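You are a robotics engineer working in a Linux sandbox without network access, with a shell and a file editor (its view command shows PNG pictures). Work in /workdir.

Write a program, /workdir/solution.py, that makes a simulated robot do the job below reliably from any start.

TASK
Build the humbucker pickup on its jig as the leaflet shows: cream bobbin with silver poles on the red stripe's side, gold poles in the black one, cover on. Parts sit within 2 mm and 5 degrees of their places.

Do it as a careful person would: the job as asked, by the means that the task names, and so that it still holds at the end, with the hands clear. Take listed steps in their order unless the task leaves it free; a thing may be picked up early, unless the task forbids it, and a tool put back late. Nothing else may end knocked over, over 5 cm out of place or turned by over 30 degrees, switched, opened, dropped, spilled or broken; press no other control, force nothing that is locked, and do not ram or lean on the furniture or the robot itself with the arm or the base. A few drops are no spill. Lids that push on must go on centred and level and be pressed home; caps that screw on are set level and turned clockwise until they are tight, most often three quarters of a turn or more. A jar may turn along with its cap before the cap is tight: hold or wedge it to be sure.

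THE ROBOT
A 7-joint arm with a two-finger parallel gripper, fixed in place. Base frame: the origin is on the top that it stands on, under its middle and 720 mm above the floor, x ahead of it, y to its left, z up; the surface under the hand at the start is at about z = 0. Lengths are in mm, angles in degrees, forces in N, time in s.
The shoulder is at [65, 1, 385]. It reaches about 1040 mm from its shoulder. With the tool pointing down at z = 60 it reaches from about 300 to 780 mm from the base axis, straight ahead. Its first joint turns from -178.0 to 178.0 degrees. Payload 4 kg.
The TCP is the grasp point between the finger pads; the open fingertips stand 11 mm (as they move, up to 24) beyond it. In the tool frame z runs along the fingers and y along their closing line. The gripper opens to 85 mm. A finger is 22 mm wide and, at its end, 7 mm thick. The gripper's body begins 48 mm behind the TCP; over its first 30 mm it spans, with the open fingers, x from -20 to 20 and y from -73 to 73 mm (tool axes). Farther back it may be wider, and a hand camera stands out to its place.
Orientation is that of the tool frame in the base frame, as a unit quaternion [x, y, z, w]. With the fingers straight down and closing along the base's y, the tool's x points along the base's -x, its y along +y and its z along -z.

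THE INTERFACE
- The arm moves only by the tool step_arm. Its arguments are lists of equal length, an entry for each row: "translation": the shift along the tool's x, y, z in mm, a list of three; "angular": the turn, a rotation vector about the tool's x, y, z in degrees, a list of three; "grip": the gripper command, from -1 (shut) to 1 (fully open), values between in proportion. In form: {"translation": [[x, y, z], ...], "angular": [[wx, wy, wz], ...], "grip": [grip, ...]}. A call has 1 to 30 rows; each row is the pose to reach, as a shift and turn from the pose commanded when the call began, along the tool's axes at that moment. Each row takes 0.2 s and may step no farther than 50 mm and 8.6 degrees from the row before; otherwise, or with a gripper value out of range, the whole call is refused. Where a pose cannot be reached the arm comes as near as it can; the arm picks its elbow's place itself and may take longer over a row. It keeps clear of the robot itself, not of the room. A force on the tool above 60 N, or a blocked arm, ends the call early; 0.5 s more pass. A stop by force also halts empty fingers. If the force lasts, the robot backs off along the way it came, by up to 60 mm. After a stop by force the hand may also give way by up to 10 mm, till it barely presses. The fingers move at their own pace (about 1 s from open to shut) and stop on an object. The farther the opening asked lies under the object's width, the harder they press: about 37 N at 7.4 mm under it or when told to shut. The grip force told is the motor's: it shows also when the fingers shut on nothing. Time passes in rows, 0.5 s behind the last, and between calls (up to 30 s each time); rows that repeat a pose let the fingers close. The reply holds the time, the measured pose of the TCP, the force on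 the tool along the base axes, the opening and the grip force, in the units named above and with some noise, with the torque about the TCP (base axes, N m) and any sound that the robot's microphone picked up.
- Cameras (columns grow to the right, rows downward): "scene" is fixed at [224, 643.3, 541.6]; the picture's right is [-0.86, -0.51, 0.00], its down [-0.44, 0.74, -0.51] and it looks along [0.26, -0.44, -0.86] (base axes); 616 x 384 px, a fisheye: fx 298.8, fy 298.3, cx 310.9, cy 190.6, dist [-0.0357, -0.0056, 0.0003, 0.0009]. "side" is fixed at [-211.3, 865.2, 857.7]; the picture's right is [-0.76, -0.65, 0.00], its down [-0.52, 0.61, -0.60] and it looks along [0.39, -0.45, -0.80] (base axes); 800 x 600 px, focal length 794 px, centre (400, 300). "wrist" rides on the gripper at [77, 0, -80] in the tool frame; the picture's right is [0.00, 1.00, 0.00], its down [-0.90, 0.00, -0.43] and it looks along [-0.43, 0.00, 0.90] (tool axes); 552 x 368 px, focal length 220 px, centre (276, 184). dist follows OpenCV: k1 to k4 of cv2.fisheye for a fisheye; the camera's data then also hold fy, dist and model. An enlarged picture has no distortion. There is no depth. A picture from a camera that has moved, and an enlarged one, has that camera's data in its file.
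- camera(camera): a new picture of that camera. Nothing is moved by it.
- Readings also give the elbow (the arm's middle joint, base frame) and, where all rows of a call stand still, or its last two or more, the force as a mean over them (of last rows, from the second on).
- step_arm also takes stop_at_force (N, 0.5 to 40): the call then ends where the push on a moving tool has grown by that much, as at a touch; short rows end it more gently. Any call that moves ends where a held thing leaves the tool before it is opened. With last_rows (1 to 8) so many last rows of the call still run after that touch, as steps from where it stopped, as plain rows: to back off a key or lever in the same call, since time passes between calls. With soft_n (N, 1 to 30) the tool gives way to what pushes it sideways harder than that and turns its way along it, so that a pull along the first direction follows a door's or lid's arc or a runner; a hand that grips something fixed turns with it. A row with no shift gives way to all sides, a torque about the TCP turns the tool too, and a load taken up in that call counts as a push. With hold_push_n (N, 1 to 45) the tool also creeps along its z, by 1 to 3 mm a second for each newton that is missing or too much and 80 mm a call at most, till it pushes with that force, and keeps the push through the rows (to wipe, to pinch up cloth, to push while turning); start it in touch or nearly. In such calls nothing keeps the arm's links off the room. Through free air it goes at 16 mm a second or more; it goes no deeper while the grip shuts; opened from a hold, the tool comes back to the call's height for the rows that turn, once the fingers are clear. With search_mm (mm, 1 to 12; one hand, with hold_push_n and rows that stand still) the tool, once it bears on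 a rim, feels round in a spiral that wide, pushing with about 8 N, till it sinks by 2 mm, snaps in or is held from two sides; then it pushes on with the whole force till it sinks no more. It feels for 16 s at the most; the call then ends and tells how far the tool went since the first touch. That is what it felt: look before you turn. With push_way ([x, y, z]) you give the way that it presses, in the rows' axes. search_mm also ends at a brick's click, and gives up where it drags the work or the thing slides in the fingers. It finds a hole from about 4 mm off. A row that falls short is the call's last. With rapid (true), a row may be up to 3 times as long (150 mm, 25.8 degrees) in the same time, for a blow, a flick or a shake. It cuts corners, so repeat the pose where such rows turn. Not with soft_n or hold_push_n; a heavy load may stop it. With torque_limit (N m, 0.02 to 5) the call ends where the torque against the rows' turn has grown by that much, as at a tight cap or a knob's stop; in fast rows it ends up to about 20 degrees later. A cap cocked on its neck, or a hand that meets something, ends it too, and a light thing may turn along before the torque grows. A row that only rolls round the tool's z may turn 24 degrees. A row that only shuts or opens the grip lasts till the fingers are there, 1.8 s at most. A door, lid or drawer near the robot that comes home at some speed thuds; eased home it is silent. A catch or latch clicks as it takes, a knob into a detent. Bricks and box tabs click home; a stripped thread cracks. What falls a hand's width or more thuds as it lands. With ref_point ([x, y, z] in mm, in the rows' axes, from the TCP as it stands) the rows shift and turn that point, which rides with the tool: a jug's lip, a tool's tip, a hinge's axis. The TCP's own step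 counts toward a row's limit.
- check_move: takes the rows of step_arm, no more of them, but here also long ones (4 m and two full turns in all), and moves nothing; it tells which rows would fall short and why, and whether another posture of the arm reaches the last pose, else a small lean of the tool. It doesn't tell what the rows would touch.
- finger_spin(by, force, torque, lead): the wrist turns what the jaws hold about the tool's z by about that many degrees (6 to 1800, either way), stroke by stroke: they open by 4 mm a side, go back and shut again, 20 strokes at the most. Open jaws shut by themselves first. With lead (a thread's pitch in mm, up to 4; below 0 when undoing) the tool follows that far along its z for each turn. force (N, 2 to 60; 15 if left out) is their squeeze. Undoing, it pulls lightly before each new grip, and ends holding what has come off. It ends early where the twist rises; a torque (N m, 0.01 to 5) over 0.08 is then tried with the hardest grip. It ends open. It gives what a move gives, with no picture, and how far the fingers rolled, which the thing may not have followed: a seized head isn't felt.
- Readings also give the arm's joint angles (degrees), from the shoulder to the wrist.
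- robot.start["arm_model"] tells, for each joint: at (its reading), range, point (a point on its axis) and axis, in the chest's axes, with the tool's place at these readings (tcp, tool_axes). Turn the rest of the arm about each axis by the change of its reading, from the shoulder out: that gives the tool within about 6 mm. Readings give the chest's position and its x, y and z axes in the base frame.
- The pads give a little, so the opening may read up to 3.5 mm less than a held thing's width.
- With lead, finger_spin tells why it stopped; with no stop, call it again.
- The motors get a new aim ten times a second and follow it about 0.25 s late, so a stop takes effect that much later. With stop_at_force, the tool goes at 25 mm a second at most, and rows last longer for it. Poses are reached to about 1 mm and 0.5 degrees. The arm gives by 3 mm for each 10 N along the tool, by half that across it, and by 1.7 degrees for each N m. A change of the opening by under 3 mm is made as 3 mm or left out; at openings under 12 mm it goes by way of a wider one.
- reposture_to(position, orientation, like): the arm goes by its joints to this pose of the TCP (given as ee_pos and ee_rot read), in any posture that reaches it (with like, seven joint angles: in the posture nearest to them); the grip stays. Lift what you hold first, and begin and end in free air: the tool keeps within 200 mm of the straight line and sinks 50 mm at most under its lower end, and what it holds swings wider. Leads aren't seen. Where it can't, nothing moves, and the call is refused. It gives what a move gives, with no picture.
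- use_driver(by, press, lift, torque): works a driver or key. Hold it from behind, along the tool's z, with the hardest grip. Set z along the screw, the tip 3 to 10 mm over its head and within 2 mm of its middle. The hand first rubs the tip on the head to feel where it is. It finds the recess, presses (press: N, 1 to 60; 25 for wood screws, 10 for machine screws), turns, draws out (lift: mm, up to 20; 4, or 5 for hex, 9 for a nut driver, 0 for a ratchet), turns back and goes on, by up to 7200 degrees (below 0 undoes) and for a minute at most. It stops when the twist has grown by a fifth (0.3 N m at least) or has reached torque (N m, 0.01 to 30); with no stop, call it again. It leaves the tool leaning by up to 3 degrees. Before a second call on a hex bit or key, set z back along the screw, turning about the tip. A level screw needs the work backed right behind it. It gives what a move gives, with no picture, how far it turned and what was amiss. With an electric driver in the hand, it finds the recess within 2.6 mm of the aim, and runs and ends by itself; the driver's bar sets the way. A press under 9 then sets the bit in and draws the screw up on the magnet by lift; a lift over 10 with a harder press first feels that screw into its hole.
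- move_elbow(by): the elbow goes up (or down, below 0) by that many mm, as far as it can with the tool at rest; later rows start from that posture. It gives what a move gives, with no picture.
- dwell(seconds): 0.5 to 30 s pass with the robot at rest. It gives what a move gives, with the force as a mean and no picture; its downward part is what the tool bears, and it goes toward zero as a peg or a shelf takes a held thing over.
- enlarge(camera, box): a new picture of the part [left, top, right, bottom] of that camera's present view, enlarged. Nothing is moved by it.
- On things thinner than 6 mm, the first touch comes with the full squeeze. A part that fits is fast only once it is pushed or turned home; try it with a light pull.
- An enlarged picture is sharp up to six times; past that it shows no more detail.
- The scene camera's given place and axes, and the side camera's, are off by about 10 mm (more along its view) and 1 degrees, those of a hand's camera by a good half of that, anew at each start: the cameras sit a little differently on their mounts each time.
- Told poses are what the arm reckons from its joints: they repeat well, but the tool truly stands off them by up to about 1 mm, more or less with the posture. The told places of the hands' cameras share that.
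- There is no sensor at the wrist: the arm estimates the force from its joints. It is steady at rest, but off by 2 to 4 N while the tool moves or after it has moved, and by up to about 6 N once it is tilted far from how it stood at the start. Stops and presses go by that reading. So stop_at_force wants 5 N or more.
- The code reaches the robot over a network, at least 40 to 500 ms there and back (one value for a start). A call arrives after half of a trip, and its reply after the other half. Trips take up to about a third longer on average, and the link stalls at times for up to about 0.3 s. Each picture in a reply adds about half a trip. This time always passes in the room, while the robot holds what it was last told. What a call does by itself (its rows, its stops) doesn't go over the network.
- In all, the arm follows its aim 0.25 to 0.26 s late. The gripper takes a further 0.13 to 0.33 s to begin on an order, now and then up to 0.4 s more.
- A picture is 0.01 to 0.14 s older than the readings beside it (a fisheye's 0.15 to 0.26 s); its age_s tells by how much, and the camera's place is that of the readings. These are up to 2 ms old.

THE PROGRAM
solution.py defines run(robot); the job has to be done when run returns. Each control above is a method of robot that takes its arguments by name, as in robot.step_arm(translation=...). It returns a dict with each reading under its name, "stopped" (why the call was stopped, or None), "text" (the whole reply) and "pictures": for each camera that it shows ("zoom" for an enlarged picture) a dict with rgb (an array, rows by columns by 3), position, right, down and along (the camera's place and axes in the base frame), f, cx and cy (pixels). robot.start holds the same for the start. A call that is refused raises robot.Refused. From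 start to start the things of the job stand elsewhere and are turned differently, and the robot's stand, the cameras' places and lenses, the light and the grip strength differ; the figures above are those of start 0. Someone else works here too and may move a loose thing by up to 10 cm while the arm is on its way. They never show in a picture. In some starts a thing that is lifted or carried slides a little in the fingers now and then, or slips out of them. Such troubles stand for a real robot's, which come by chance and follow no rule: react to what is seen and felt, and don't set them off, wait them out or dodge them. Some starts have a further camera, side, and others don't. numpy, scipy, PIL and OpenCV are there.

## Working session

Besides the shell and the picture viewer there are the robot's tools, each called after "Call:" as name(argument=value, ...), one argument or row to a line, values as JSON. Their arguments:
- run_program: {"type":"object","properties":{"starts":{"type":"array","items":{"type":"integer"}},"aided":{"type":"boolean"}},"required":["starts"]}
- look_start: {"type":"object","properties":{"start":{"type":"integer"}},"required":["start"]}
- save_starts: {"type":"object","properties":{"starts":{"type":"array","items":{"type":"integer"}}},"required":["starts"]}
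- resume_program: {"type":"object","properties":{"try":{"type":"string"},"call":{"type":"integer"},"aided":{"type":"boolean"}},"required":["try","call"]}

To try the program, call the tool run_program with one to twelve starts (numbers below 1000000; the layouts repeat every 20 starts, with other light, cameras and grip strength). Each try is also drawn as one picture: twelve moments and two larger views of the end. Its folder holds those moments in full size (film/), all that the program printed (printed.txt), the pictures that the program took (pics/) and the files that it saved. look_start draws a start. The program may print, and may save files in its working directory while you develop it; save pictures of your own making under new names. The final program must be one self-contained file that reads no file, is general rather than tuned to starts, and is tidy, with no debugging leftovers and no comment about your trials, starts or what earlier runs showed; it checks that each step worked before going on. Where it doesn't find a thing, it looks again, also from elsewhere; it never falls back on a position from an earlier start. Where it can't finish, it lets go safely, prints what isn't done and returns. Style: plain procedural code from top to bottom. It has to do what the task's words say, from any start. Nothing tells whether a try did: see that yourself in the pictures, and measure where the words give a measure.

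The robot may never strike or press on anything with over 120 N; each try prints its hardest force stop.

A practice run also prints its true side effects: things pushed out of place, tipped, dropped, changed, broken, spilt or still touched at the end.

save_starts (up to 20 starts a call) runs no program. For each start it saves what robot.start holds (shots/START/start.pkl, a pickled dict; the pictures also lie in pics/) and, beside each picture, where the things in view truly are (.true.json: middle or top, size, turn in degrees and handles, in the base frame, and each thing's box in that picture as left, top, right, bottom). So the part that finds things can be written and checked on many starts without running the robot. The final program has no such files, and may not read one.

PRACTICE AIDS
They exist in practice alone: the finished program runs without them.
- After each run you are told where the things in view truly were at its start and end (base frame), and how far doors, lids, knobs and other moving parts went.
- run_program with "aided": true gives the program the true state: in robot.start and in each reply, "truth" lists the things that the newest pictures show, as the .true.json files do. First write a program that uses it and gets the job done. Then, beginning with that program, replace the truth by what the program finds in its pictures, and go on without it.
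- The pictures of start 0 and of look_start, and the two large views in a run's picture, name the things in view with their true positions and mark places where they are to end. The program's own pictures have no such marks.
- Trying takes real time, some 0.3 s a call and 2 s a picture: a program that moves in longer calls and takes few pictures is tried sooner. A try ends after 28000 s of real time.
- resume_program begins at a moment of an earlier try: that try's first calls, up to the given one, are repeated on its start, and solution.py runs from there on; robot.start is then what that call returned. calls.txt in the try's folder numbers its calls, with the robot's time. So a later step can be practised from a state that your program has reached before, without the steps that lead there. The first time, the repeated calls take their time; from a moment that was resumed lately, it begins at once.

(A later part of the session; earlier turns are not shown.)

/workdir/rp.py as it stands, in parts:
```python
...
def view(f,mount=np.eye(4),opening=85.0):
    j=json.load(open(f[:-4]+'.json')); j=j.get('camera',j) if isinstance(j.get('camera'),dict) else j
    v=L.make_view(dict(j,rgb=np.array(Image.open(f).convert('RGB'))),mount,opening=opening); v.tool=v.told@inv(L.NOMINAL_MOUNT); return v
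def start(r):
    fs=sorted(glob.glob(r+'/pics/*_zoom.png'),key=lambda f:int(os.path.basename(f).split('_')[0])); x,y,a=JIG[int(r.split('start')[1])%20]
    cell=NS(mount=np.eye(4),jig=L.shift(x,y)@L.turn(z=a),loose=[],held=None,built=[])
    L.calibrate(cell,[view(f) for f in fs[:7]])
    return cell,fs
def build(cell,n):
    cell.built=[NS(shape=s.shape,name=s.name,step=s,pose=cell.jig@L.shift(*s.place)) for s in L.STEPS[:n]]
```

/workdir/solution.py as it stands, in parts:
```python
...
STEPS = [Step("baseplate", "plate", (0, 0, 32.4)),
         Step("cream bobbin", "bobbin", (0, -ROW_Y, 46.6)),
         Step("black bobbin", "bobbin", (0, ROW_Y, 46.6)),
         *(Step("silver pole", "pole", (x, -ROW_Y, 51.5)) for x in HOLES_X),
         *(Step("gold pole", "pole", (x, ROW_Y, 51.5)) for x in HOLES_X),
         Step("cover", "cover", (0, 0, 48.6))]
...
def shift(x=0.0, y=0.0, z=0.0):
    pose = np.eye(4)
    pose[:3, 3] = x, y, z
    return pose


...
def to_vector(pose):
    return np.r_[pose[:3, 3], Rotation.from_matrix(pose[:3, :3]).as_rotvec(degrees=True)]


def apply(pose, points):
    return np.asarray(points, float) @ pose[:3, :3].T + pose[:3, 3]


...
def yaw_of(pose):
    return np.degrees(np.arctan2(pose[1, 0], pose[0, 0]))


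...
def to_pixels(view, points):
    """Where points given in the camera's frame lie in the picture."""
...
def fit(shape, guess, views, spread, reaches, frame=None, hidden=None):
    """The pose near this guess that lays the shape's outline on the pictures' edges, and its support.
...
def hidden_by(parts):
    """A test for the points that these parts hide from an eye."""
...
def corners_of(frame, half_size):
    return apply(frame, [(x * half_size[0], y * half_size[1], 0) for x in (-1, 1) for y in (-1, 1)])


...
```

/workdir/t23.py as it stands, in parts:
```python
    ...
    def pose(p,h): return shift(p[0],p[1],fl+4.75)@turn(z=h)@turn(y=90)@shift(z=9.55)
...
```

```bash
cd /workdir && sed -n 1370,1823p solution.py
```

```text
        cost += strain(goal) + turning + REGRASP_COST * regrasp
        plans.append(SimpleNamespace(cost=cost, goal=goal, stop=stop, regrasp=regrasp, span=span))
    others, itself = obstacles(cell, without=part), part_blocks(part.shape, part.pose)[:1]

    def surcharge(plan):
        way = line_to(plan.stop, plan.goal, 12)
        if strain(plan.stop, 10) == np.inf or hand_gap(others, {width, plan.span}, plan.goal) < 0.6:
            return np.inf
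        gaps = {opening: min(hand_gap(others, [opening], way) + 0.5, hand_gap(itself, [opening], plan.goal) - 0.5, 3.5)
                for opening in (plan.span + spare for spare in (4, 6, 10, 15))}
        plan.opening = max(gaps, key=gaps.get)
        if gaps[plan.opening] < 1.1:
            return np.inf
        later = 3.0 * sum(alike(plan.goal, mishap, 15, 20) for mishap in cell.mishaps)
        if not plan.regrasp:
            in_hand = squared(part.shape, inv(plan.goal) @ part.pose, width)
            later += min([REGRASP_COST] + [placing.cost for placing in placings(cell, part, in_hand, seat)])
        return max(0, 3.5 - gaps[plan.opening]) / 2 + later

    return cheapest(plans, surcharge)


def placings(cell, part, in_hand, seat):
    """Plans for bringing a held part to its seat; play tells how far over it the fingers must stop."""
    width = SIZE[part.shape][1]
    blocks, plans = obstacles(cell, without=part), []
    for yaw in (0, 180, 90, -90) if part.shape == "pole" else (0, 180):
        seated = seat @ turn(z=yaw) @ inv(in_hand)
        if tilt_of(seated) > 30 or strain(seated) == np.inf:
            continue
        for play in np.arange(-3, ENGAGEMENT[part.shape] - 3.9):
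            goal = shift(z=play) @ seated
            if hand_gap(blocks, [width, width + 5], goal) > 0.5:
                plans.append(SimpleNamespace(cost=strain(seated) + (abs(yaw) == 90) * 1.5, yaw=yaw, play=play,
                                             goal=goal, stop=shift(z=ENGAGEMENT[part.shape] + 14) @ seated))
                break
    return sorted(plans, key=lambda plan: plan.cost)


def resting_places(cell, part):
    """Plans for setting a held part down on the board or just before it, upright if the hand can.

    A bobbin on its side is leant over so far that it falls flat."""
    length, width, height = SIZE[part.shape]
    upright = tilt_of(part.in_hand) < 95 - TURNING_LEAN + 3
    lie = shift(z=height) if upright else shift(z=POLE_RADIUS) @ turn(y=90) @ shift(z=height / 2)
    if not upright and (lie @ inv(part.in_hand))[2, 2] > 0:
        lie = lie @ turn(z=180)
    if part.shape == "edgewise":
        lie = shift(y=height / 2) @ turn(x=TOPPLING_LEAN) @ shift(0, width / 2, height)
    load, plans = load_balls(part.shape, part.in_hand), []
    for floor, ys in ((BOARD_TOP, range(-70, 71, 14)), (0, (-140, -160))):
        raised = [b for b in obstacles(cell) if b.top > floor + 1]
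        for x, y in product(range(-230, 231, 20), ys):
            spot = cell.board @ shift(x, y, floor)
            room = min(distances(raised, apply(spot, (0, 0, 3))), 270 - abs(x), abs(abs(y) - 100) + 12)
            cost = (max(0, 45 + length / 3 - room) / 8 + abs(to_polar(spot)[0] - (420 if upright else 500)) / 120
                    + norm(spot[:2, 3] - cell.aim[:2, 3]) / 400 + (floor == 0) * 1.5)
            for yaw in range(0, 360, 30 if upright else 180) if room > width / 2 + 14 else ():
                goal = spot @ turn(z=yaw) @ lie @ inv(part.in_hand)
                if (floor_height(cell, apply(goal, load[:, :3])) == floor).all():
                    plans.append(SimpleNamespace(cost=cost + strain(goal) + abs(to_polar(goal)[5]) / 180,
                                                 goal=goal, stop=shift(z=30) @ goal, raised=raised))

    def surcharge(plan):
        gap = min(hand_gap(plan.raised, [width + 12], plan.goal), clearance(plan.raised, load, plan.goal) - 6)
        return max(0, 12 - gap) / 4 if gap > 4 else np.inf

    return cheapest(plans, surcharge)


# ---------------------------------------------------------------- watching the build

SEEN_WELL = {"plate": 0.4, "bobbin": 0.5, "edgewise": 0.35, "pole": 0.3, "cover": 0.35}


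def surround(shape, pose, margin):
    """The corners of a box round a part."""
    length, width, height = SIZE[shape]
    length = 113 if shape == "plate" else length
    return apply(pose, list(product((-length / 2 - margin, length / 2 + margin),
                                    (-width / 2 - margin, width / 2 + margin), (-height - margin, margin))))


def seat_of(cell, step):
    """Where the step's part belongs. Parts have play on their pins, so a pole goes by its own bobbin."""
    for host in cell.built:
        if step.shape == "pole" and host.shape == "bobbin" and host.step.place[1] == step.place[1]:
            return host.pose @ shift(*np.subtract(step.place, host.step.place))
    return cell.jig @ shift(*step.place)


def move_jig(cell, jig):
    for part in cell.built:
        part.pose = jig @ inv(cell.jig) @ part.pose
    cell.jig = jig


def fit_jig(cell, views):
    """Measures the jig and the parts on it anew; tells whether it is still about where it was."""
    uncovered = [part for part in cell.built if part.shape != "pole"] if STEPS[-1] in missing(cell) else []
    shape = [("jig", np.eye(4))] + [(part.shape, shift(*part.step.place)) for part in uncovered]
    covered = hidden_by(cell.built + cell.loose + ([cell.held] if cell.held else []))
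    poles = [b for part in cell.built if part.shape == "pole" for b in part_blocks(part.shape, part.pose)]

    def hidden(eye, points):
        return covered(eye, points) | (distances(poles, points) < 1.5)

    jig = best_fit(shape, [cell.jig @ shift(x) for x in (0, -2, 2)], views, (1.5, 1.5, 0, 0, 0, 1),
                   (2, 1.5, 1, 0.7, 0.5), hidden=hidden)[0]
    alone, quality = fit("jig", jig, views, (1, 1, 1.5, 0.7, 0.7, 0.5), (2, 1.5, 1, 0.7), hidden=hidden)
    if quality < 0.45 or norm(alone[:2, 3] - jig[:2, 3]) > 2.5:
        return False
    cell.jig = jig
    for part in sorted(cell.built, key=lambda part: part.shape == "pole"):
        part.pose = seat_of(cell, part.step)
        if part.shape == "bobbin":
            pose, quality = fit("bobbin", part.pose, views, (1, 1, 0.7, 0, 0, 1), (1.5, 1, 0.7, 0.5, 0.4),
                                hidden=hidden)
            part.pose = pose if quality > SEEN_WELL["bobbin"] else part.pose
    return True


def track_jig(cell):
    """The same from where the hand is."""
    return fit_jig(cell, [snap(cell, corners_of(cell.jig @ shift(z=JIG_BASE), (82, 52)))])


def look_at_jig(cell):
    """Two views of the jig, which is searched for if it has been moved."""
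    for _ in range(3):
        views = look_twice(cell, cell.jig @ shift(z=35), (85, 55), 170, 0.45)
        if fit_jig(cell, views):
            return views
        yaw = yaw_of(cell.board)
        overview = look(cell, cell.jig, (190, 150), (0, 0, 330), (yaw - 90, yaw + 90, yaw, yaw + 180))
        for _, jig in jig_candidates(overview, cell.jig, (150, 150), 1.2)[:1]:
            move_jig(cell, fit("jig", jig, [overview], (3, 3, 0, 0, 0, 3), (3, 2, 1.5, 1))[0])
    raise Trouble("the jig is not where it was")


def fills_hole(seat, views):
    """Tells a pole from its empty hole by the height at which views from either side show a ring."""
    top, hole = (fit(ring, seat, views, (0.8, 0.8, 0.4, 0, 0, 0), (1.5, 1, 0.7, 0.5))[1]
                 for ring in ("pole top", "hole"))
    return top > hole - 0.38


def seen_at_seat(cell, step, views):
    """The part that these views show in or just over the step's seat, or None."""
    spread = (0.3, 0.3, 2, 0, 0, 0) if step.shape == "pole" else (0.8, 0.8, 1.5, 2, 2, 0.8)
    hidden = hidden_by([part for part in cell.built if part.step is not step])
    seat = seat_of(cell, step)
    pose, quality = best_fit(step.shape, [seat @ shift(z=z) for z in (0, 3, 6, 9, 12, 14)], views, spread,
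                             (1.5, 1, 0.7, 0.5), hidden=hidden)
    height = pose[2, 3] - seat[2, 3]
    if quality < SEEN_WELL[step.shape] or height < -2.5:
        return None
    if step.shape == "pole" and len(views) > 1 and height < 2 and not fills_hole(seat, views):
        return None
    if step.shape == "cover" and bobbin_name(views, seat_of(cell, STEPS[1])) == "cream bobbin":
        return None
    return as_part(step.shape, pose, quality, views)


def is_seated(cell, step, part):
    """Whether this is the step's part, sitting at its seat."""
    if part is None or part.name != step.name:
        return False
    off = to_vector(inv(seat_of(cell, step)) @ part.pose)
    return norm(off[:2]) < 1.8 and off[2] < 1.8 and norm(off[3:]) < 3.5


def count_as_fitted(cell, step, part):
    part.step, part.pose = step, seat_of(cell, step)
    cell.loose = [other for other in cell.loose if not (other.shape == part.shape and overlap(other, part))]
    cell.built.append(part)


def examine(cell, shape):
    """Looks from both ends at what is in the seats for this shape; tells whether a part sits badly."""
    set_opening(cell, FULL_OPENING)
    views, sits_badly = look_at_jig(cell), False
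    for step in STEPS:
        if step.shape == shape:
            cell.built = [part for part in cell.built if part.step is not step]
            part = seen_at_seat(cell, step, views)
            if is_seated(cell, step, part):
                count_as_fitted(cell, step, part)
            elif part is not None:
                part.close_up = sits_badly = True
                cell.loose = [other for other in cell.loose if not overlap(other, part)] + [part]
    return sits_badly


# ---------------------------------------------------------------- handling a part

# A shiny pole in the fingers is this much nearer to the camera's side than its outline looks.
SHINE_OFFSET = 0.7
# Shutting fingers ride up over the baseplate or a leaning bobbin unless sprung this far onto the floor.
TIP_PRESS = 1.5
# Where to aim, attempt by attempt, from where the seat is seen: along and across the fingers' width.
AIM_OFFSETS = ((0, 0), (0, 0), (-0.7, 0), (0.7, 0), (0, -0.5), (0, 0.5), (0, 0))


def is_gripping(cell):
    return cell.held is not None and cell.reading["grip_width"] > SIZE[cell.held.shape][1] - 3.6


def check_grip(cell):
    if not is_gripping(cell):
        raise Trouble(f"the {cell.held.name} is not in the fingers")


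def confirm(cell, part):
    """Looks at the part from just over it; returns how far it stands off what was thought."""
    view = snap(cell, surround(part.shape, part.pose, 6))
    upright_pole = part.shape == "pole" and tilt_of(part.pose) < 10
    guesses = [shift(x, y) @ part.pose for x, y in ((0, 0), (2, 0), (-2, 0), (0, 2), (0, -2))]
    pose, quality = best_fit(part.shape, guesses, [view], (2, 2, 0, 0, 0, 0 if upright_pole else 3),
                             (2, 1.5, 1, 0.7, 0.5), shift(*middle_of(part.shape, part.pose)),
                             hidden_by([other for other in cell.loose + cell.built if other is not part]))
    if part.shape == "pole":
        quality = max(quality, pole_quality(pose, [view]))
    if quality < SEEN_WELL[part.shape] or as_part(part.shape, pose, quality, [view]).name != part.name:
        raise Trouble(f"the {part.name} is not where it was seen")
    change, part.pose = pose @ inv(part.pose), pose
    return change


def pick(cell, part, step):
    """Takes the part and lifts it; tells whether it has to be set down and taken anew."""
    width = SIZE[part.shape][1]
    cell.mishaps.append(part.pose)
    set_opening(cell, width + 10)
    plan = travel(cell, grasps(cell, part, seat_of(cell, step)))
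    cell.mishaps[-1] = plan.goal
    set_opening(cell, plan.opening)
    change = confirm(cell, part)
    stop, goal = change @ plan.stop, change @ plan.goal
    away = way_out(goal)
    sinking = tip_reach(width) - tip_reach(plan.opening)
    leaning = part.shape == "bobbin" and plan.regrasp
    lowest = shift(*away * -(sinking + (3 if leaning else 1.5))) @ goal
    on_floor = hand_gap(fixtures(cell), [plan.opening], lowest) < 0
    glide(cell, stop)
    stopped = glide(cell, shift(*away * (-sinking - 3) * on_floor) @ goal, 3, stop_at_force=7)
    if (cell.tool - goal)[:3, 3] @ away > 2.5:
        glide(cell, stop)
        raise Trouble(f"the fingers met something on their way to the {part.name}")
    if (part.shape == "plate" or leaning) and (stopped or on_floor):
        glide(cell, shift(*away * (sinking - TIP_PRESS)) @ cell.tool)
    elif stopped:
        glide(cell, shift(*away * (sinking + 0.7)) @ cell.tool)
    set_opening(cell, width - 8)
    part.in_hand = squared(part.shape, inv(cell.tool) @ part.pose, cell.reading["grip_width"])
    cell.loose.remove(part)
    cell.held, gripped_at = part, cell.aim
    check_grip(cell)
    askew = abs(cell.reading["grip_width"] - width) > 1.5
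    for height in (7, 30):
        glide(cell, shift(z=height) @ gripped_at, 8)
        check_grip(cell)
        if cell.reading["force"][2] < -7.5:
            glide(cell, gripped_at, 3, stop_at_force=20)
            let_go(cell)
            raise Trouble(f"the {part.name} is caught on something")
    cell.mishaps.pop()
    return plan.regrasp or askew


def measure_in_hand(cell):
    """Finds how the part sits in the fingers, where it may have slid or swung; tells whether it could."""
    check_grip(cell)
    part = cell.held
    part.pose = cell.tool @ part.in_hand
    view = snap(cell, surround(part.shape, part.pose, 7))
    pads = cell.tool @ shift(z=tip_reach(SIZE[part.shape][1]) - 4)
    guesses = [pads @ shift(slide, 0, sink) @ turn(y=swing) @ inv(pads) @ cell.tool @ part.in_hand
               for slide, sink, swing in sorted(product((0, -4, 4), (0, 4), (0, -10, 10)), key=np.count_nonzero)]
    search = [view], (2, 0.6, 1, 1, 2, 0.7), (2.5, 1.5, 1, 0.7, 0.5, 0.4), pads
    # The fingers are centred on the part, which places them in the picture better than the calibration does.
    rough = inv(cell.tool) @ fit(part.shape, guesses[0], *search)[0]
    view.tool = cell.tool @ shift(y=middle_of(part.shape, rough)[1])
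    pose, quality = best_fit(part.shape, guesses, *search)
    if quality <= SEEN_WELL[part.shape]:
        return False
    part.in_hand = shift(SHINE_OFFSET * (part.shape == "pole")) @ inv(cell.tool) @ pose
    part.pose = cell.tool @ part.in_hand
    # A pole's top looks much the same at any swing, so its foot has to bear the fit out.
    return part.shape != "pole" or support("pole foot", pose, [view]) > 0.2


def let_go(cell):
    """Opens the fingers a little and lifts them off the part."""
    cell.held = None
    cell.doubt = cell.tool[:3, 3]
    set_opening(cell, cell.reading["grip_width"] + 6)
    glide(cell, shift(*way_out(cell.aim) * 45) @ cell.aim, 8)


def set_down(cell):
    """Puts the held part on a free stretch of the board."""
    part = cell.held
    measure_in_hand(cell)
    plan = travel(cell, resting_places(cell, part))
    resting = plan.goal @ part.in_hand
    measure_in_hand(cell)
    goal = resting @ inv(part.in_hand)
    glide(cell, shift(z=12) @ goal, 6)
    if glide(cell, shift(z=-4) @ goal, 2, stop_at_force=6):
        glide(cell, shift(z=0.5) @ cell.tool)
    check_grip(cell)
    part.pose, part.close_up = resting, False
    cell.loose.append(part)
    let_go(cell)
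    cell.doubt = resting[:3, 3]


def lower_in(cell, plan, seat, by_feel):
    """Lowers the held part onto its seat, feeling round for the holes if asked; tells whether it is well in."""
    def is_in():
        check_grip(cell)
        return (cell.tool @ cell.held.in_hand)[2, 3] - seat[2, 3] < max(plan.play, 0) + 2

    glide(cell, plan.stop)
    glide(cell, shift(z=-10) @ plan.stop, 5)
    check_grip(cell)
    glide(cell, plan.goal, 1.2, stop_at_force=8)
    if by_feel and not is_in():
        send(cell, [cell.aim] * 3, hold_push_n=8, search_mm=4, push_way=(-cell.aim[2, :3]).tolist())
        if plan.play > 0:
            glide(cell, shift(z=1) @ cell.aim)
    return is_in()


def insert(cell, step):
    """Brings the held part over its seat, aims it by sight, lowers it until it is well in, and lets go."""
    part = cell.held
    plan = travel(cell, placings(cell, part, part.in_hand, seat_of(cell, step)))
    for attempt, offset in enumerate(AIM_OFFSETS, start=1):
        if not measure_in_hand(cell):
            raise Trouble(f"the {part.name} does not sit well in the fingers")
        if not track_jig(cell):
            raise Trouble("the jig is not where it was")
        seat = shift(*cell.tool[:2, :2] @ offset) @ seat_of(cell, step)
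        plans = [again for again in placings(cell, part, part.in_hand, seat) if again.yaw == plan.yaw]
        if not plans:
            break
        plan = plans[0]
        if lower_in(cell, plan, seat, by_feel=attempt == len(AIM_OFFSETS)):
            let_go(cell)
            return
        glide(cell, shift(z=plan.stop[2, 3] - cell.aim[2, 3]) @ cell.aim, 6)
    raise Trouble(f"the {part.name} does not go in")


# ---------------------------------------------------------------- the job

MOST_TRIES = 30


def choose(cell, name):
    """The loose part of this name that is easiest to take, unless one has landed on the build."""
    def in_the_way(part):
        return within(cell.jig, (58, 34), part)

    def difficulty(part):
        mishaps = sum(norm(mishap[:2, 3] - part.pose[:2, 3]) < 25 for mishap in cell.mishaps)
        return mishaps + (tilt_of(part.pose) > 10) * 0.3 - part.quality - 2 * in_the_way(part)

    if all(difficulty(part) > 2 + cell.surveys for part in cell.loose if may_be(part.name, name)):
        survey(cell)
    stock = [part for part in cell.loose if may_be(part.name, name) or in_the_way(part)]
    if not stock:
        raise Trouble(f"no {name} was found")
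    return min(stock, key=difficulty)


def try_step(cell, step):
    """Fits the step's part, or else gets nearer to that; cell.doubt is left at where to look next."""
    part = choose(cell, step.name)
    if not part.close_up and (tilt_of(part.pose) > 4 or part.quality < 0.4):
        look_for(cell, part, middle_of(part.shape, part.pose))
        return
    cell.doubt = middle_of(part.shape, part.pose)
    if pick(cell, part, step) or part.name != step.name:
        set_down(cell)
        return
    insert(cell, step)
    count_as_fitted(cell, step, part)
    looks_right = track_jig(cell) and is_seated(
        cell, step, seen_at_seat(cell, step, [snap(cell, surround(part.shape, part.pose, 12))]))
    if not looks_right or all(other.name != step.name for other in missing(cell)):
        examine(cell, step.shape)
    if step in missing(cell):
        raise Trouble(f"the {step.name} is not seated")
    cell.doubt = None


def clear_up(cell, step):
    """Frees the hand, and looks at the place where things may have changed."""
    if is_gripping(cell):
        if not track_jig(cell):
            look_at_jig(cell)
        set_down(cell)
    elif cell.held:
        let_go(cell)
    rise(cell, 110)
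    sits_badly = norm(cell.doubt[:2] - cell.jig[:2, 3]) < 60 and examine(cell, step.shape)
    if step in missing(cell) and not sits_badly:
        look_for(cell, step, cell.doubt)
    cell.doubt = None


def build(cell):
    """Works through the leaflet's steps; whatever goes wrong is looked at and tried again."""
    step, tries = None, Counter()
    while missing(cell) or cell.doubt is not None:
        if cell.doubt is None:
            step = missing(cell)[0]
        tries[step] += 1
        if tries[step] > MOST_TRIES:
            raise Trouble(f"the {step.name} could not be fitted")
        try:
            if cell.doubt is None:
                try_step(cell, step)
            else:
                clear_up(cell, step)
        except (Trouble, cell.robot.Refused) as trouble:
            print(f"Trying again: {trouble}.")


def give_up(cell):
    """Gets rid of a held part gently: on a free place if there is one, else on whatever is under it."""
    try:
        set_down(cell)
    except (Trouble, cell.robot.Refused):
        glide(cell, shift(z=24 - cell.aim[2, 3]) @ cell.aim, 4, stop_at_force=6)
        let_go(cell)


def run(robot):
    cell = new_cell(robot)
    try:
        find_station(cell)
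        survey(cell)
        build(cell)
        print("The pickup is built.")
    except (Trouble, robot.Refused) as trouble:
        print(f"Stopped: {trouble}. Not fitted: {', '.join(step.name for step in missing(cell))}.")
        if is_gripping(cell):
            give_up(cell)
    rise(cell, 180)
```

```bash
cd /workdir; cat build.sh; ls -la lib.py src; ls runs/055_start1406/pics | tail -30; tail -40 runs/055_start1406/calls.txt | cut -c1-220
```

```text
#!/bin/bash
# build.sh [dev files...]: solution.py = src/* + dev files; lib.py = src/* alone
cd /workdir; cat src/*.py | python3 -c "import sys;print(sys.stdin.read().rstrip())" > lib.py; cat lib.py "$@" > solution.py; python3 -c "import solution"
-rw-r--r-- 1 agent agent 85787 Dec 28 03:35 lib.py

src:
total 108
drwxr-xr-x 2 agent agent  4096 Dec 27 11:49 .
drwxr-xr-x 8 agent agent  4096 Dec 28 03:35 ..
-rw-r--r-- 1 agent agent  3778 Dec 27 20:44 1_geometry.py
-rw-r--r-- 1 agent agent  6342 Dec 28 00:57 2_outlines.py
-rw-r--r-- 1 agent agent 11927 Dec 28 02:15 3_vision.py
-rw-r--r-- 1 agent agent  6346 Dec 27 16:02 4_room.py
-rw-r--r-- 1 agent agent 11480 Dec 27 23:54 5_motion.py
-rw-r--r-- 1 agent agent  6530 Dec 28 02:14 6_station.py
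-rw-r--r-- 1 agent agent 13665 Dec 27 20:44 7_parts.py
-rw-r--r-- 1 agent agent  9197 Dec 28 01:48 8_planning.py
-rw-r--r-- 1 agent agent 16522 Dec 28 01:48 9_job.py
513_zoom.json
513_zoom.png
516_zoom.json
516_zoom.png
519_zoom.json
519_zoom.png
524_zoom.json
524_zoom.png
530_zoom.json
530_zoom.png
533_zoom.json
533_zoom.png
544_zoom.json
544_zoom.png
547_zoom.json
547_zoom.png
551_zoom.json
551_zoom.png
559_zoom.json
559_zoom.png
560_zoom.json
560_zoom.png
567_zoom.json
567_zoom.png
568_zoom.json
568_zoom.png
572_zoom.json
572_zoom.png
575_zoom.json
575_zoom.png
487 792.8 s step_arm
488 793.9 s step_arm
489 795.8 s step_arm
490 797.9 s step_arm
491 799.2 s step_arm
492 801.3 s step_arm
493 801.6 s check_move
494 805.1 s step_arm
495 805.3 s enlarge
496 805.7 s check_move
497 807.6 s step_arm
498 807.8 s enlarge
499 812.0 s step_arm
500 812.8 s check_move
501 816.1 s step_arm
502 816.3 s enlarge
503 817.5 s step_arm
504 820.9 s step_arm
505 823.0 s step_arm
506 824.1 s step_arm
507 825.6 s step_arm
508 825.8 s check_move
509 828.9 s step_arm
510 829.1 s enlarge
511 829.4 s enlarge
512 830.8 s step_arm
513 832.4 s step_arm
514 836.9 s step_arm
515 838.8 s step_arm
516 841.0 s step_arm
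517 841.1 s enlarge
518 841.5 s enlarge
519 843.7 s step_arm
520 844.0 s check_move
521 847.7 s step_arm
522 847.9 s enlarge
523 848.3 s check_move
524 850.2 s step_arm
525 850.4 s enlarge
526 852.3 s step_arm
```

```bash
cd /workdir && cat dev_common.py dev_job.py rp.py | cut -c1-220; ls runs | sed 's/_start.*//' | uniq -c | tr '\n' ' '; df -h . | tail -1
```

```text
# ================================================================ dev hooks
import pickle, time, traceback
np.set_printoptions(precision=2, suppress=True, linewidth=200)
def log(*a):
    with open('log.txt', 'a') as f: print(*a, file=f)
def P(pose): return f"{pose[:3,3].round(1)} yaw {yaw_of(pose):.1f} tilt {tilt_of(pose):.1f}"
def pack(view):
    return dict(rgb=view.rgb.astype(np.uint8), told=view.told, pose=view.pose, tool=view.tool, opening=view.opening, focal=view.focal, centre=view.centre)
_send = send
def send(cell, poses, **options):
    s = _send(cell, poses, **options); r = cell.reading
    log(f"   send n{len(poses)} t{r['clock']} {P(poses[-1])} err {(cell.tool[:3,3]-poses[-1][:3,3]).round(1)} F{r['force']} w{r['grip_width']} q{[round(a) for a in r['joint angles']]}", options or '', s or '')
    return s
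_arm_can = arm_can
def arm_can(cell, poses):
    stride = int(np.ceil(len(poses) / 28))
    try: t = cell.robot.check_move(**as_rows(cell, poses[::-stride][::-1]))["text"]
    except cell.robot.Refused as e: t = f'fall short: refused {e}'
    if 'fall short' in t: log('   CHECK', P(poses[-1]), t[:260])
    return 'fall short' not in t

# ---- dev: log of the whole job
SHOTS = []; EVENTS = []; CTX = []
def truth_near(cell, name, point):
    best = None
    for t in cell.reading.get('truth', []) or []:
        if all(w in t['name'] for w in name.split()) and 'centre' in t:
            d = np.subtract(point, t['centre'])
            if best is None or norm(d) < norm(best[0]): best = d, t
    return '' if best is None else f" | off truth {best[0].round(1)} yaw {best[1].get('yaw')} tilt {best[1].get('tilt')}"
def PP(cell, part):
    return f"{part.name} q{part.quality:.2f} {P(part.pose @ turn(y=-90 * (part.shape == 'pole' and tilt_of(part.pose) > 45)))}{' LYING' * int(tilt_of(part.pose) > 45)}" + truth_near(cell, part.name, middle_of(part.shape,
_snap = snap
def snap(cell, corners):
    v = _snap(cell, corners); v.index = len(SHOTS)
    SHOTS.append(dict(pack(v), ctx=list(CTX), truth=cell.reading.get('truth')))
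    log(f"   snap #{v.index} {CTX[-1:]} f{v.focal[0]:.0f}")
    return v
_fit = fit
def fit(shape, guess, views, spread, reaches, frame=None, hidden=None):
    pose, q = _fit(shape, guess, views, spread, reaches, frame, hidden)
    if CTX and CTX[-1] in LOGGED_FITS:
        log(f"     fit {shape if isinstance(shape, str) else 'assembly'} #{[v.index for v in views]} q{q:.2f} moved {to_vector(inv(guess) @ pose)}")
        EVENTS.append(dict(ctx=CTX[-1], shape=shape, guess=guess, pose=pose, q=q, views=[v.index for v in views]))
    return pose, q
LOGGED_FITS = {'confirm', 'measure_in_hand', 'fit_jig', 'seen_at_seat', 'off_centre'}
def traced(name, after=None):
    f = globals().get(name)
    if f is None: return
    def g(cell, *a, **k):
        CTX.append(name); t0 = time.process_time()
        log(f"{' ' * (len(CTX) - 1)}> {name} t{cell.reading['clock']}", *[x.name if hasattr(x, 'name') else x for x in a if hasattr(x, 'name') or isinstance(x, str)])
        try:
            r = f(cell, *a, **k)
        except Trouble as e:
            log(f"{' ' * (len(CTX) - 1)}! {name}: {e}"); raise
        finally:
            CTX.pop()
        if after: after(cell, r, *a)
        if time.process_time() - t0 > 3: log(f"{' ' * len(CTX)}  ({name} cpu {time.process_time() - t0:.0f})")
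        return r
    globals()[name] = g
def show_loose(cell, *_):
    for p in sorted(cell.loose, key=lambda p: p.name): log('    loose', PP(cell, p))
traced('find_station', lambda c, r: log('station', P(c.jig), '| board', P(inv(c.jig) @ c.board), '| leaflet', P(inv(c.jig) @ c.leaflet), '| mount', to_vector(c.mount), truth_near(c, 'jig', apply(c.jig, (0, 0, 24)))))
traced('inspect', show_loose)
traced('lower_in', lambda c, r, plan, seat: log('    lowered', r, '', 'play', plan.play, 'off', (inv(seat) @ c.tool @ c.held.in_hand)[:3, 3]))
traced('off_centre', lambda c, r, *_: log('    off centre', c.jig[:2, :2].T @ r, 'tool', P(c.tool)))
traced('confirm', lambda c, r, p: log('    confirmed', PP(c, p)))
traced('measure_in_hand', lambda c, r: log('    in hand', r, to_vector(c.held.in_hand @ turn(x=180)), PP(c, c.held)))
traced('fit_jig', lambda c, r, *_: log('    jig', r, P(c.jig), truth_near(c, 'jig', apply(c.jig, (0, 0, 24)))))
traced('seen_at_seat', lambda c, r, s, *_: log('    at seat', None if r is None else f'{to_vector(inv(seat_of(c, s)) @ r.pose)} ' + PP(c, r)))
for _name in 'survey pick insert set_down try_step clear_up let_go look_closely look_for examine look_at_jig press_home'.split(): traced(_name)
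_travel = travel
def travel(cell, plans):
    plan = _travel(cell, plans)
    extra = {k: (round(float(v), 1) if not isinstance(v, (bool, np.bool_)) else v) for k, v in vars(plan).items() if np.ndim(v) == 0}
    if CTX[-1:] != ['inspect'] and CTX[-1:] != ['find_station']: log('    plan', extra, 'goal', P(plan.goal))
    return plan
_new_cell = new_cell
def new_cell(robot):
    global CELL
    CELL = _new_cell(robot); return CELL
_run = run
def run(robot):
    try: _run(robot)
    except Exception: log(traceback.format_exc()); print('CRASH')
    c = CELL
    log('END t', c.reading['clock'], 'cpu', round(time.process_time()), 'built', len(c.built), 'shots', len(SHOTS))
    pickle.dump(dict(shots=SHOTS, events=EVENTS, jig=c.jig, board=c.board, leaflet=c.leaflet, mount=c.mount), open('job.pkl', 'wb'))

_support = support
def support(shape, pose, views, hidden=None):
    q = _support(shape, pose, views, hidden)
    if CTX and CTX[-1] in LOGGED_FITS and isinstance(shape, str):
        log(f"     fit-share {CTX[-1]} {shape.replace(' ', '_')} {q:.2f} {max(visible_edges(v, shape, pose, hidden)[1] for v in views):.2f}")
    return q
import sys,glob,json,os,numpy as np
import lib as L
from PIL import Image
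from types import SimpleNamespace as NS
from numpy.linalg import inv,norm
np.set_printoptions(precision=2,suppress=True,linewidth=220,floatmode='fixed',sign=' ')
JIG={0:(180,470,-90),1:(389,290,45),2:(99,-424,135),3:(130,420,-90),4:(424,240,-135),5:(180,470,-90),6:(470,-180,180),7:(230,470,-90),8:(460,134,-135),9:(230,420,-90),10:(420,-180,180),11:(230,420,-90),12:(424,240,-135),
def view(f,mount=np.eye(4),opening=85.0):
    j=json.load(open(f[:-4]+'.json')); j=j.get('camera',j) if isinstance(j.get('camera'),dict) else j
    v=L.make_view(dict(j,rgb=np.array(Image.open(f).convert('RGB'))),mount,opening=opening); v.tool=v.told@inv(L.NOMINAL_MOUNT); return v
def start(r):
    fs=sorted(glob.glob(r+'/pics/*_zoom.png'),key=lambda f:int(os.path.basename(f).split('_')[0])); x,y,a=JIG[int(r.split('start')[1])%20]
    cell=NS(mount=np.eye(4),jig=L.shift(x,y)@L.turn(z=a),loose=[],held=None,built=[])
    L.calibrate(cell,[view(f) for f in fs[:7]])
    return cell,fs
def build(cell,n):
    cell.built=[NS(shape=s.shape,name=s.name,step=s,pose=cell.jig@L.shift(*s.place)) for s in L.STEPS[:n]]
      1 002       1 003       1 004       1 005       1 006       1 007       3 008      12 009       1 010       4 011       1 012      12 013       1 014       1 016      12 017      12 018       4 019       5 020       4 021      12 022      12 023      12 024      12 025       6 026       2 027      12 028       1 029       2 030       4 031       2 032       6 034      12 035       2 037      12 038       1 039       1 040      10 041       8 042      12 043      12 054      11 055 /dev/vda        252G   18G   64G  22% /
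```

```bash
cd /workdir
cat > t60.py <<'E'
# stack offset against the jig alone through a run
from rp import *
r=sys.argv[1]
cell,fs=start(r)
print('jig',cell.jig[:3,3],L.yaw_of(cell.jig))
for f in fs[7:]:
    v=view(f,cell.mount,85.0)
    c=L.corners_of(cell.jig@L.shift(z=20),(75,45))
    px=L.to_pixels(v,L.apply(inv(v.pose),c)); h,w=v.rgb.shape[:2]
    if not ((px>0)&(px<(w,h))).all(1).sum()>=3 or np.ptp(px,axis=0).max()<0.4*w: continue
    build(cell,3); hid=L.hidden_by(cell.built)
    jig,q=L.fit('jig',cell.jig,[v],(1,1,0,0,0,.5),(2,1.5,1,.7,.5),hidden=hid)
    out=f"{os.path.basename(f)} eye {L.apply(inv(cell.jig),v.pose[:3,3]).round(0)} jig {L.to_vector(inv(cell.jig)@jig)[[0,1,5]]} q{q:.2f}"
    for s in L.STEPS[:3]+L.STEPS[-1:]:
        p,qq=L.fit(s.shape,jig@L.shift(*s.place),[v],(1,1,0,0,0,1),(2,1.5,1,.7,.5))
        if qq>0.45: out+=f" | {s.name[:5]} {L.to_vector(inv(jig@L.shift(*s.place))@p)[:2]} q{qq:.2f}"
    print(out)
E
python t60.py runs/055_start1406
```

```text
jig [ 470.53 -180.46    0.00] -179.92363355177176
046_zoom.png eye [-132.00 -105.00  266.00] jig [ 0.08  1.38  0.00] q0.95
090_zoom.png eye [-75.00  -1.00 152.00] jig [ 0.82  0.23 -0.13] q0.56
098_zoom.png eye [-75.00  -0.00 172.00] jig [-0.23  0.38 -0.19] q0.79 | basep [ 0.22  0.49] q0.72
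104_zoom.png eye [  77.00   29.00  206.00] jig [-0.13  0.17  0.02] q0.96 | basep [ 0.79  0.71] q0.66
107_zoom.png eye [-76.00  30.00 207.00] jig [ 0.65  0.34  0.13] q0.95 | basep [ 0.39  0.68] q0.78
123_zoom.png eye [-75.00 -11.00 167.00] jig [-0.38  0.54  0.03] q0.56
130_zoom.png eye [-74.00 -11.00 167.00] jig [-0.29  0.33  0.03] q0.54
136_zoom.png eye [-74.00 -11.00 167.00] jig [-0.37  0.41  0.00] q0.54 | basep [ 0.35  0.14] q0.47
143_zoom.png eye [-73.00 -11.00 168.00] jig [-0.32  0.49  0.06] q0.56
150_zoom.png eye [-75.00 -11.00 186.00] jig [-0.08  0.44  0.01] q0.72 | basep [ 0.32  0.50] q0.61 | cream [ 0.57  0.35] q0.95
156_zoom.png eye [  76.00   29.00  206.00] jig [-0.30  0.27  0.05] q0.96 | basep [ 0.71  0.53] q0.52 | cream [ 1.38  0.82] q0.96
159_zoom.png eye [-77.00  30.00 206.00] jig [ 0.36  0.63 -0.01] q0.95 | basep [ 0.39  0.74] q0.66 | cream [ 0.69  0.86] q0.96
195_zoom.png eye [-87.00  11.00 172.00] jig [ 0.38  0.19  0.02] q0.57 | cream [ 0.00  0.32] q0.48
201_zoom.png eye [-88.00  12.00 198.00] jig [ 0.21  0.23 -0.08] q0.75 | basep [-0.28  0.52] q0.56 | cream [ 0.04  0.28] q0.56 | black [-0.20 -0.14] q0.90
207_zoom.png eye [-76.00  30.00 206.00] jig [ 0.36  0.66  0.01] q0.95 | basep [ 0.47  0.55] q0.55 | cream [ 0.68  0.54] q0.95 | black [ 0.53  0.39] q0.89 | cover [-0.26  1.19] q0.51
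210_zoom.png eye [  76.00   30.00  206.00] jig [-0.33  0.15  0.06] q0.96 | basep [ 0.63  0.36] q0.48 | cream [ 1.24  0.56] q0.97 | black [ 1.19  0.37] q0.88
237_zoom.png eye [-104.00  -11.00  176.00] jig [ 0.06  0.54 -0.00] q0.50 | cream [ 0.14  0.23] q0.62
244_zoom.png eye [-103.00  -11.00  199.00] jig [ 0.12  0.69 -0.00] q0.53 | cream [ 0.19  0.28] q0.85 | black [ 0.08 -0.12] q0.49
260_zoom.png eye [-85.00 -10.00 178.00] jig [ 0.11  0.31  0.02] q0.62 | cream [-0.08  0.35] q0.59 | black [-0.07  0.00] q0.54
267_zoom.png eye [-85.00  -9.00 198.00] jig [ 0.00  0.42  0.01] q0.65 | basep [-0.13  0.25] q0.52 | cream [ 0.04  0.04] q0.78 | black [-0.10  0.06] q0.56
282_zoom.png eye [-66.00 -11.00 177.00] jig [-0.32  0.46  0.04] q0.66 | cream [ 0.47  0.08] q0.53 | black [ 0.32 -0.00] q0.64
288_zoom.png eye [-64.00 -11.00 198.00] jig [-0.48  0.46  0.01] q0.73 | basep [ 0.21  0.40] q0.49 | cream [ 0.50  0.06] q0.77 | black [ 0.29  0.06] q0.69
405_zoom.png eye [-47.00 -10.00 178.00] jig [-0.46  0.50  0.06] q0.77 | cream [ 0.46  0.09] q0.58 | black [ 0.24  0.07] q0.82
411_zoom.png eye [-47.00 -12.00 199.00] jig [-0.45  0.55  0.03] q0.82 | basep [ 0.06  0.44] q0.55 | cream [ 0.51  0.04] q0.75 | black [ 0.27  0.07] q0.90 | cover [ 0.45  0.03] q0.48
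417_zoom.png eye [  76.00   30.00  207.00] jig [-0.05  0.38  0.05] q0.96 | basep [ 0.57  0.44] q0.49 | cream [ 1.36  0.52] q0.75 | black [ 1.24  0.49] q0.88 | cover [ 0.69  0.14] q0.47
420_zoom.png eye [-77.00  30.00 206.00] jig [ 0.19  0.60 -0.03] q0.95 | basep [ 0.41  0.67] q0.50 | cream [ 0.62  0.50] q0.73 | black [ 0.52  0.51] q0.90 | cover [ 0.27  1.08] q0.48
434_zoom.png eye [-103.00   13.00  177.00] jig [ 0.15  0.14  0.05] q0.62 | black [ 0.02  0.25] q0.55
441_zoom.png eye [-103.00   12.00  198.00] jig [ 0.16  0.39  0.10] q0.61 | black [ 0.26  0.14] q0.89
455_zoom.png eye [-85.00  12.00 177.00] jig [ 0.27  0.24  0.08] q0.74 | black [ 0.14  0.15] q0.55
461_zoom.png eye [-84.00  11.00 198.00] jig [ 0.12  0.40  0.08] q0.71 | basep [-0.18  0.67] q0.50 | black [ 0.23  0.21] q0.83
476_zoom.png eye [-51.00  12.00 186.00] jig [-0.38  0.09  0.06] q0.77 | basep [ 0.33  0.01] q0.46 | cream [ 0.52  0.33] q0.46 | black [ 0.77  0.45] q0.65
482_zoom.png eye [-51.00  12.00 208.00] jig [-0.07  0.35  0.02] q0.76 | basep [ 0.27 -0.14] q0.45 | cream [ 0.50  0.21] q0.52 | black [ 0.74  0.29] q0.87 | cover [ 0.60  0.39] q0.48
498_zoom.png eye [-47.00  11.00 177.00] jig [-0.38 -0.16  0.12] q0.69 | cream [ 0.50  0.31] q0.63 | black [ 0.63  0.55] q0.63 | cover [ 0.96 -0.28] q0.47
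504_zoom.png eye [-46.00  11.00 199.00] jig [-0.21  0.13  0.07] q0.84 | basep [ 0.23  0.61] q0.62 | cream [ 0.50  0.27] q0.73 | black [ 0.63  0.54] q0.87 | cover [ 0.64  0.41] q0.50
509_zoom.png eye [  76.00   30.00  207.00] jig [-0.36  0.32 -0.01] q0.96 | basep [ 0.63  0.46] q0.53 | cream [ 1.34  0.52] q0.74 | black [ 0.06  0.28] q0.55 | cover [ 0.56  0.61] q0.62
513_zoom.png eye [-77.00  30.00 206.00] jig [ 0.31  0.60 -0.04] q0.96 | basep [ 0.44  0.54] q0.52 | cream [ 0.60  0.43] q0.73 | black [ 0.78  0.57] q0.74 | cover [ 0.59  0.68] q0.60
560_zoom.png eye [-76.00  -0.00 171.00] jig [-0.59  0.32 -0.05] q0.54
567_zoom.png eye [-75.00   0.00 191.00] jig [-0.18  0.40  0.09] q0.95 | cover [ 1.43  0.29] q0.85
572_zoom.png eye [  77.00   30.00  206.00] jig [-0.02  0.16  0.03] q0.95 | cover [ 0.54  0.74] q0.57
575_zoom.png eye [-76.00  30.00 206.00] jig [ 0.07  0.61  0.17] q0.95 | cover [ 1.62  0.53] q0.85
```

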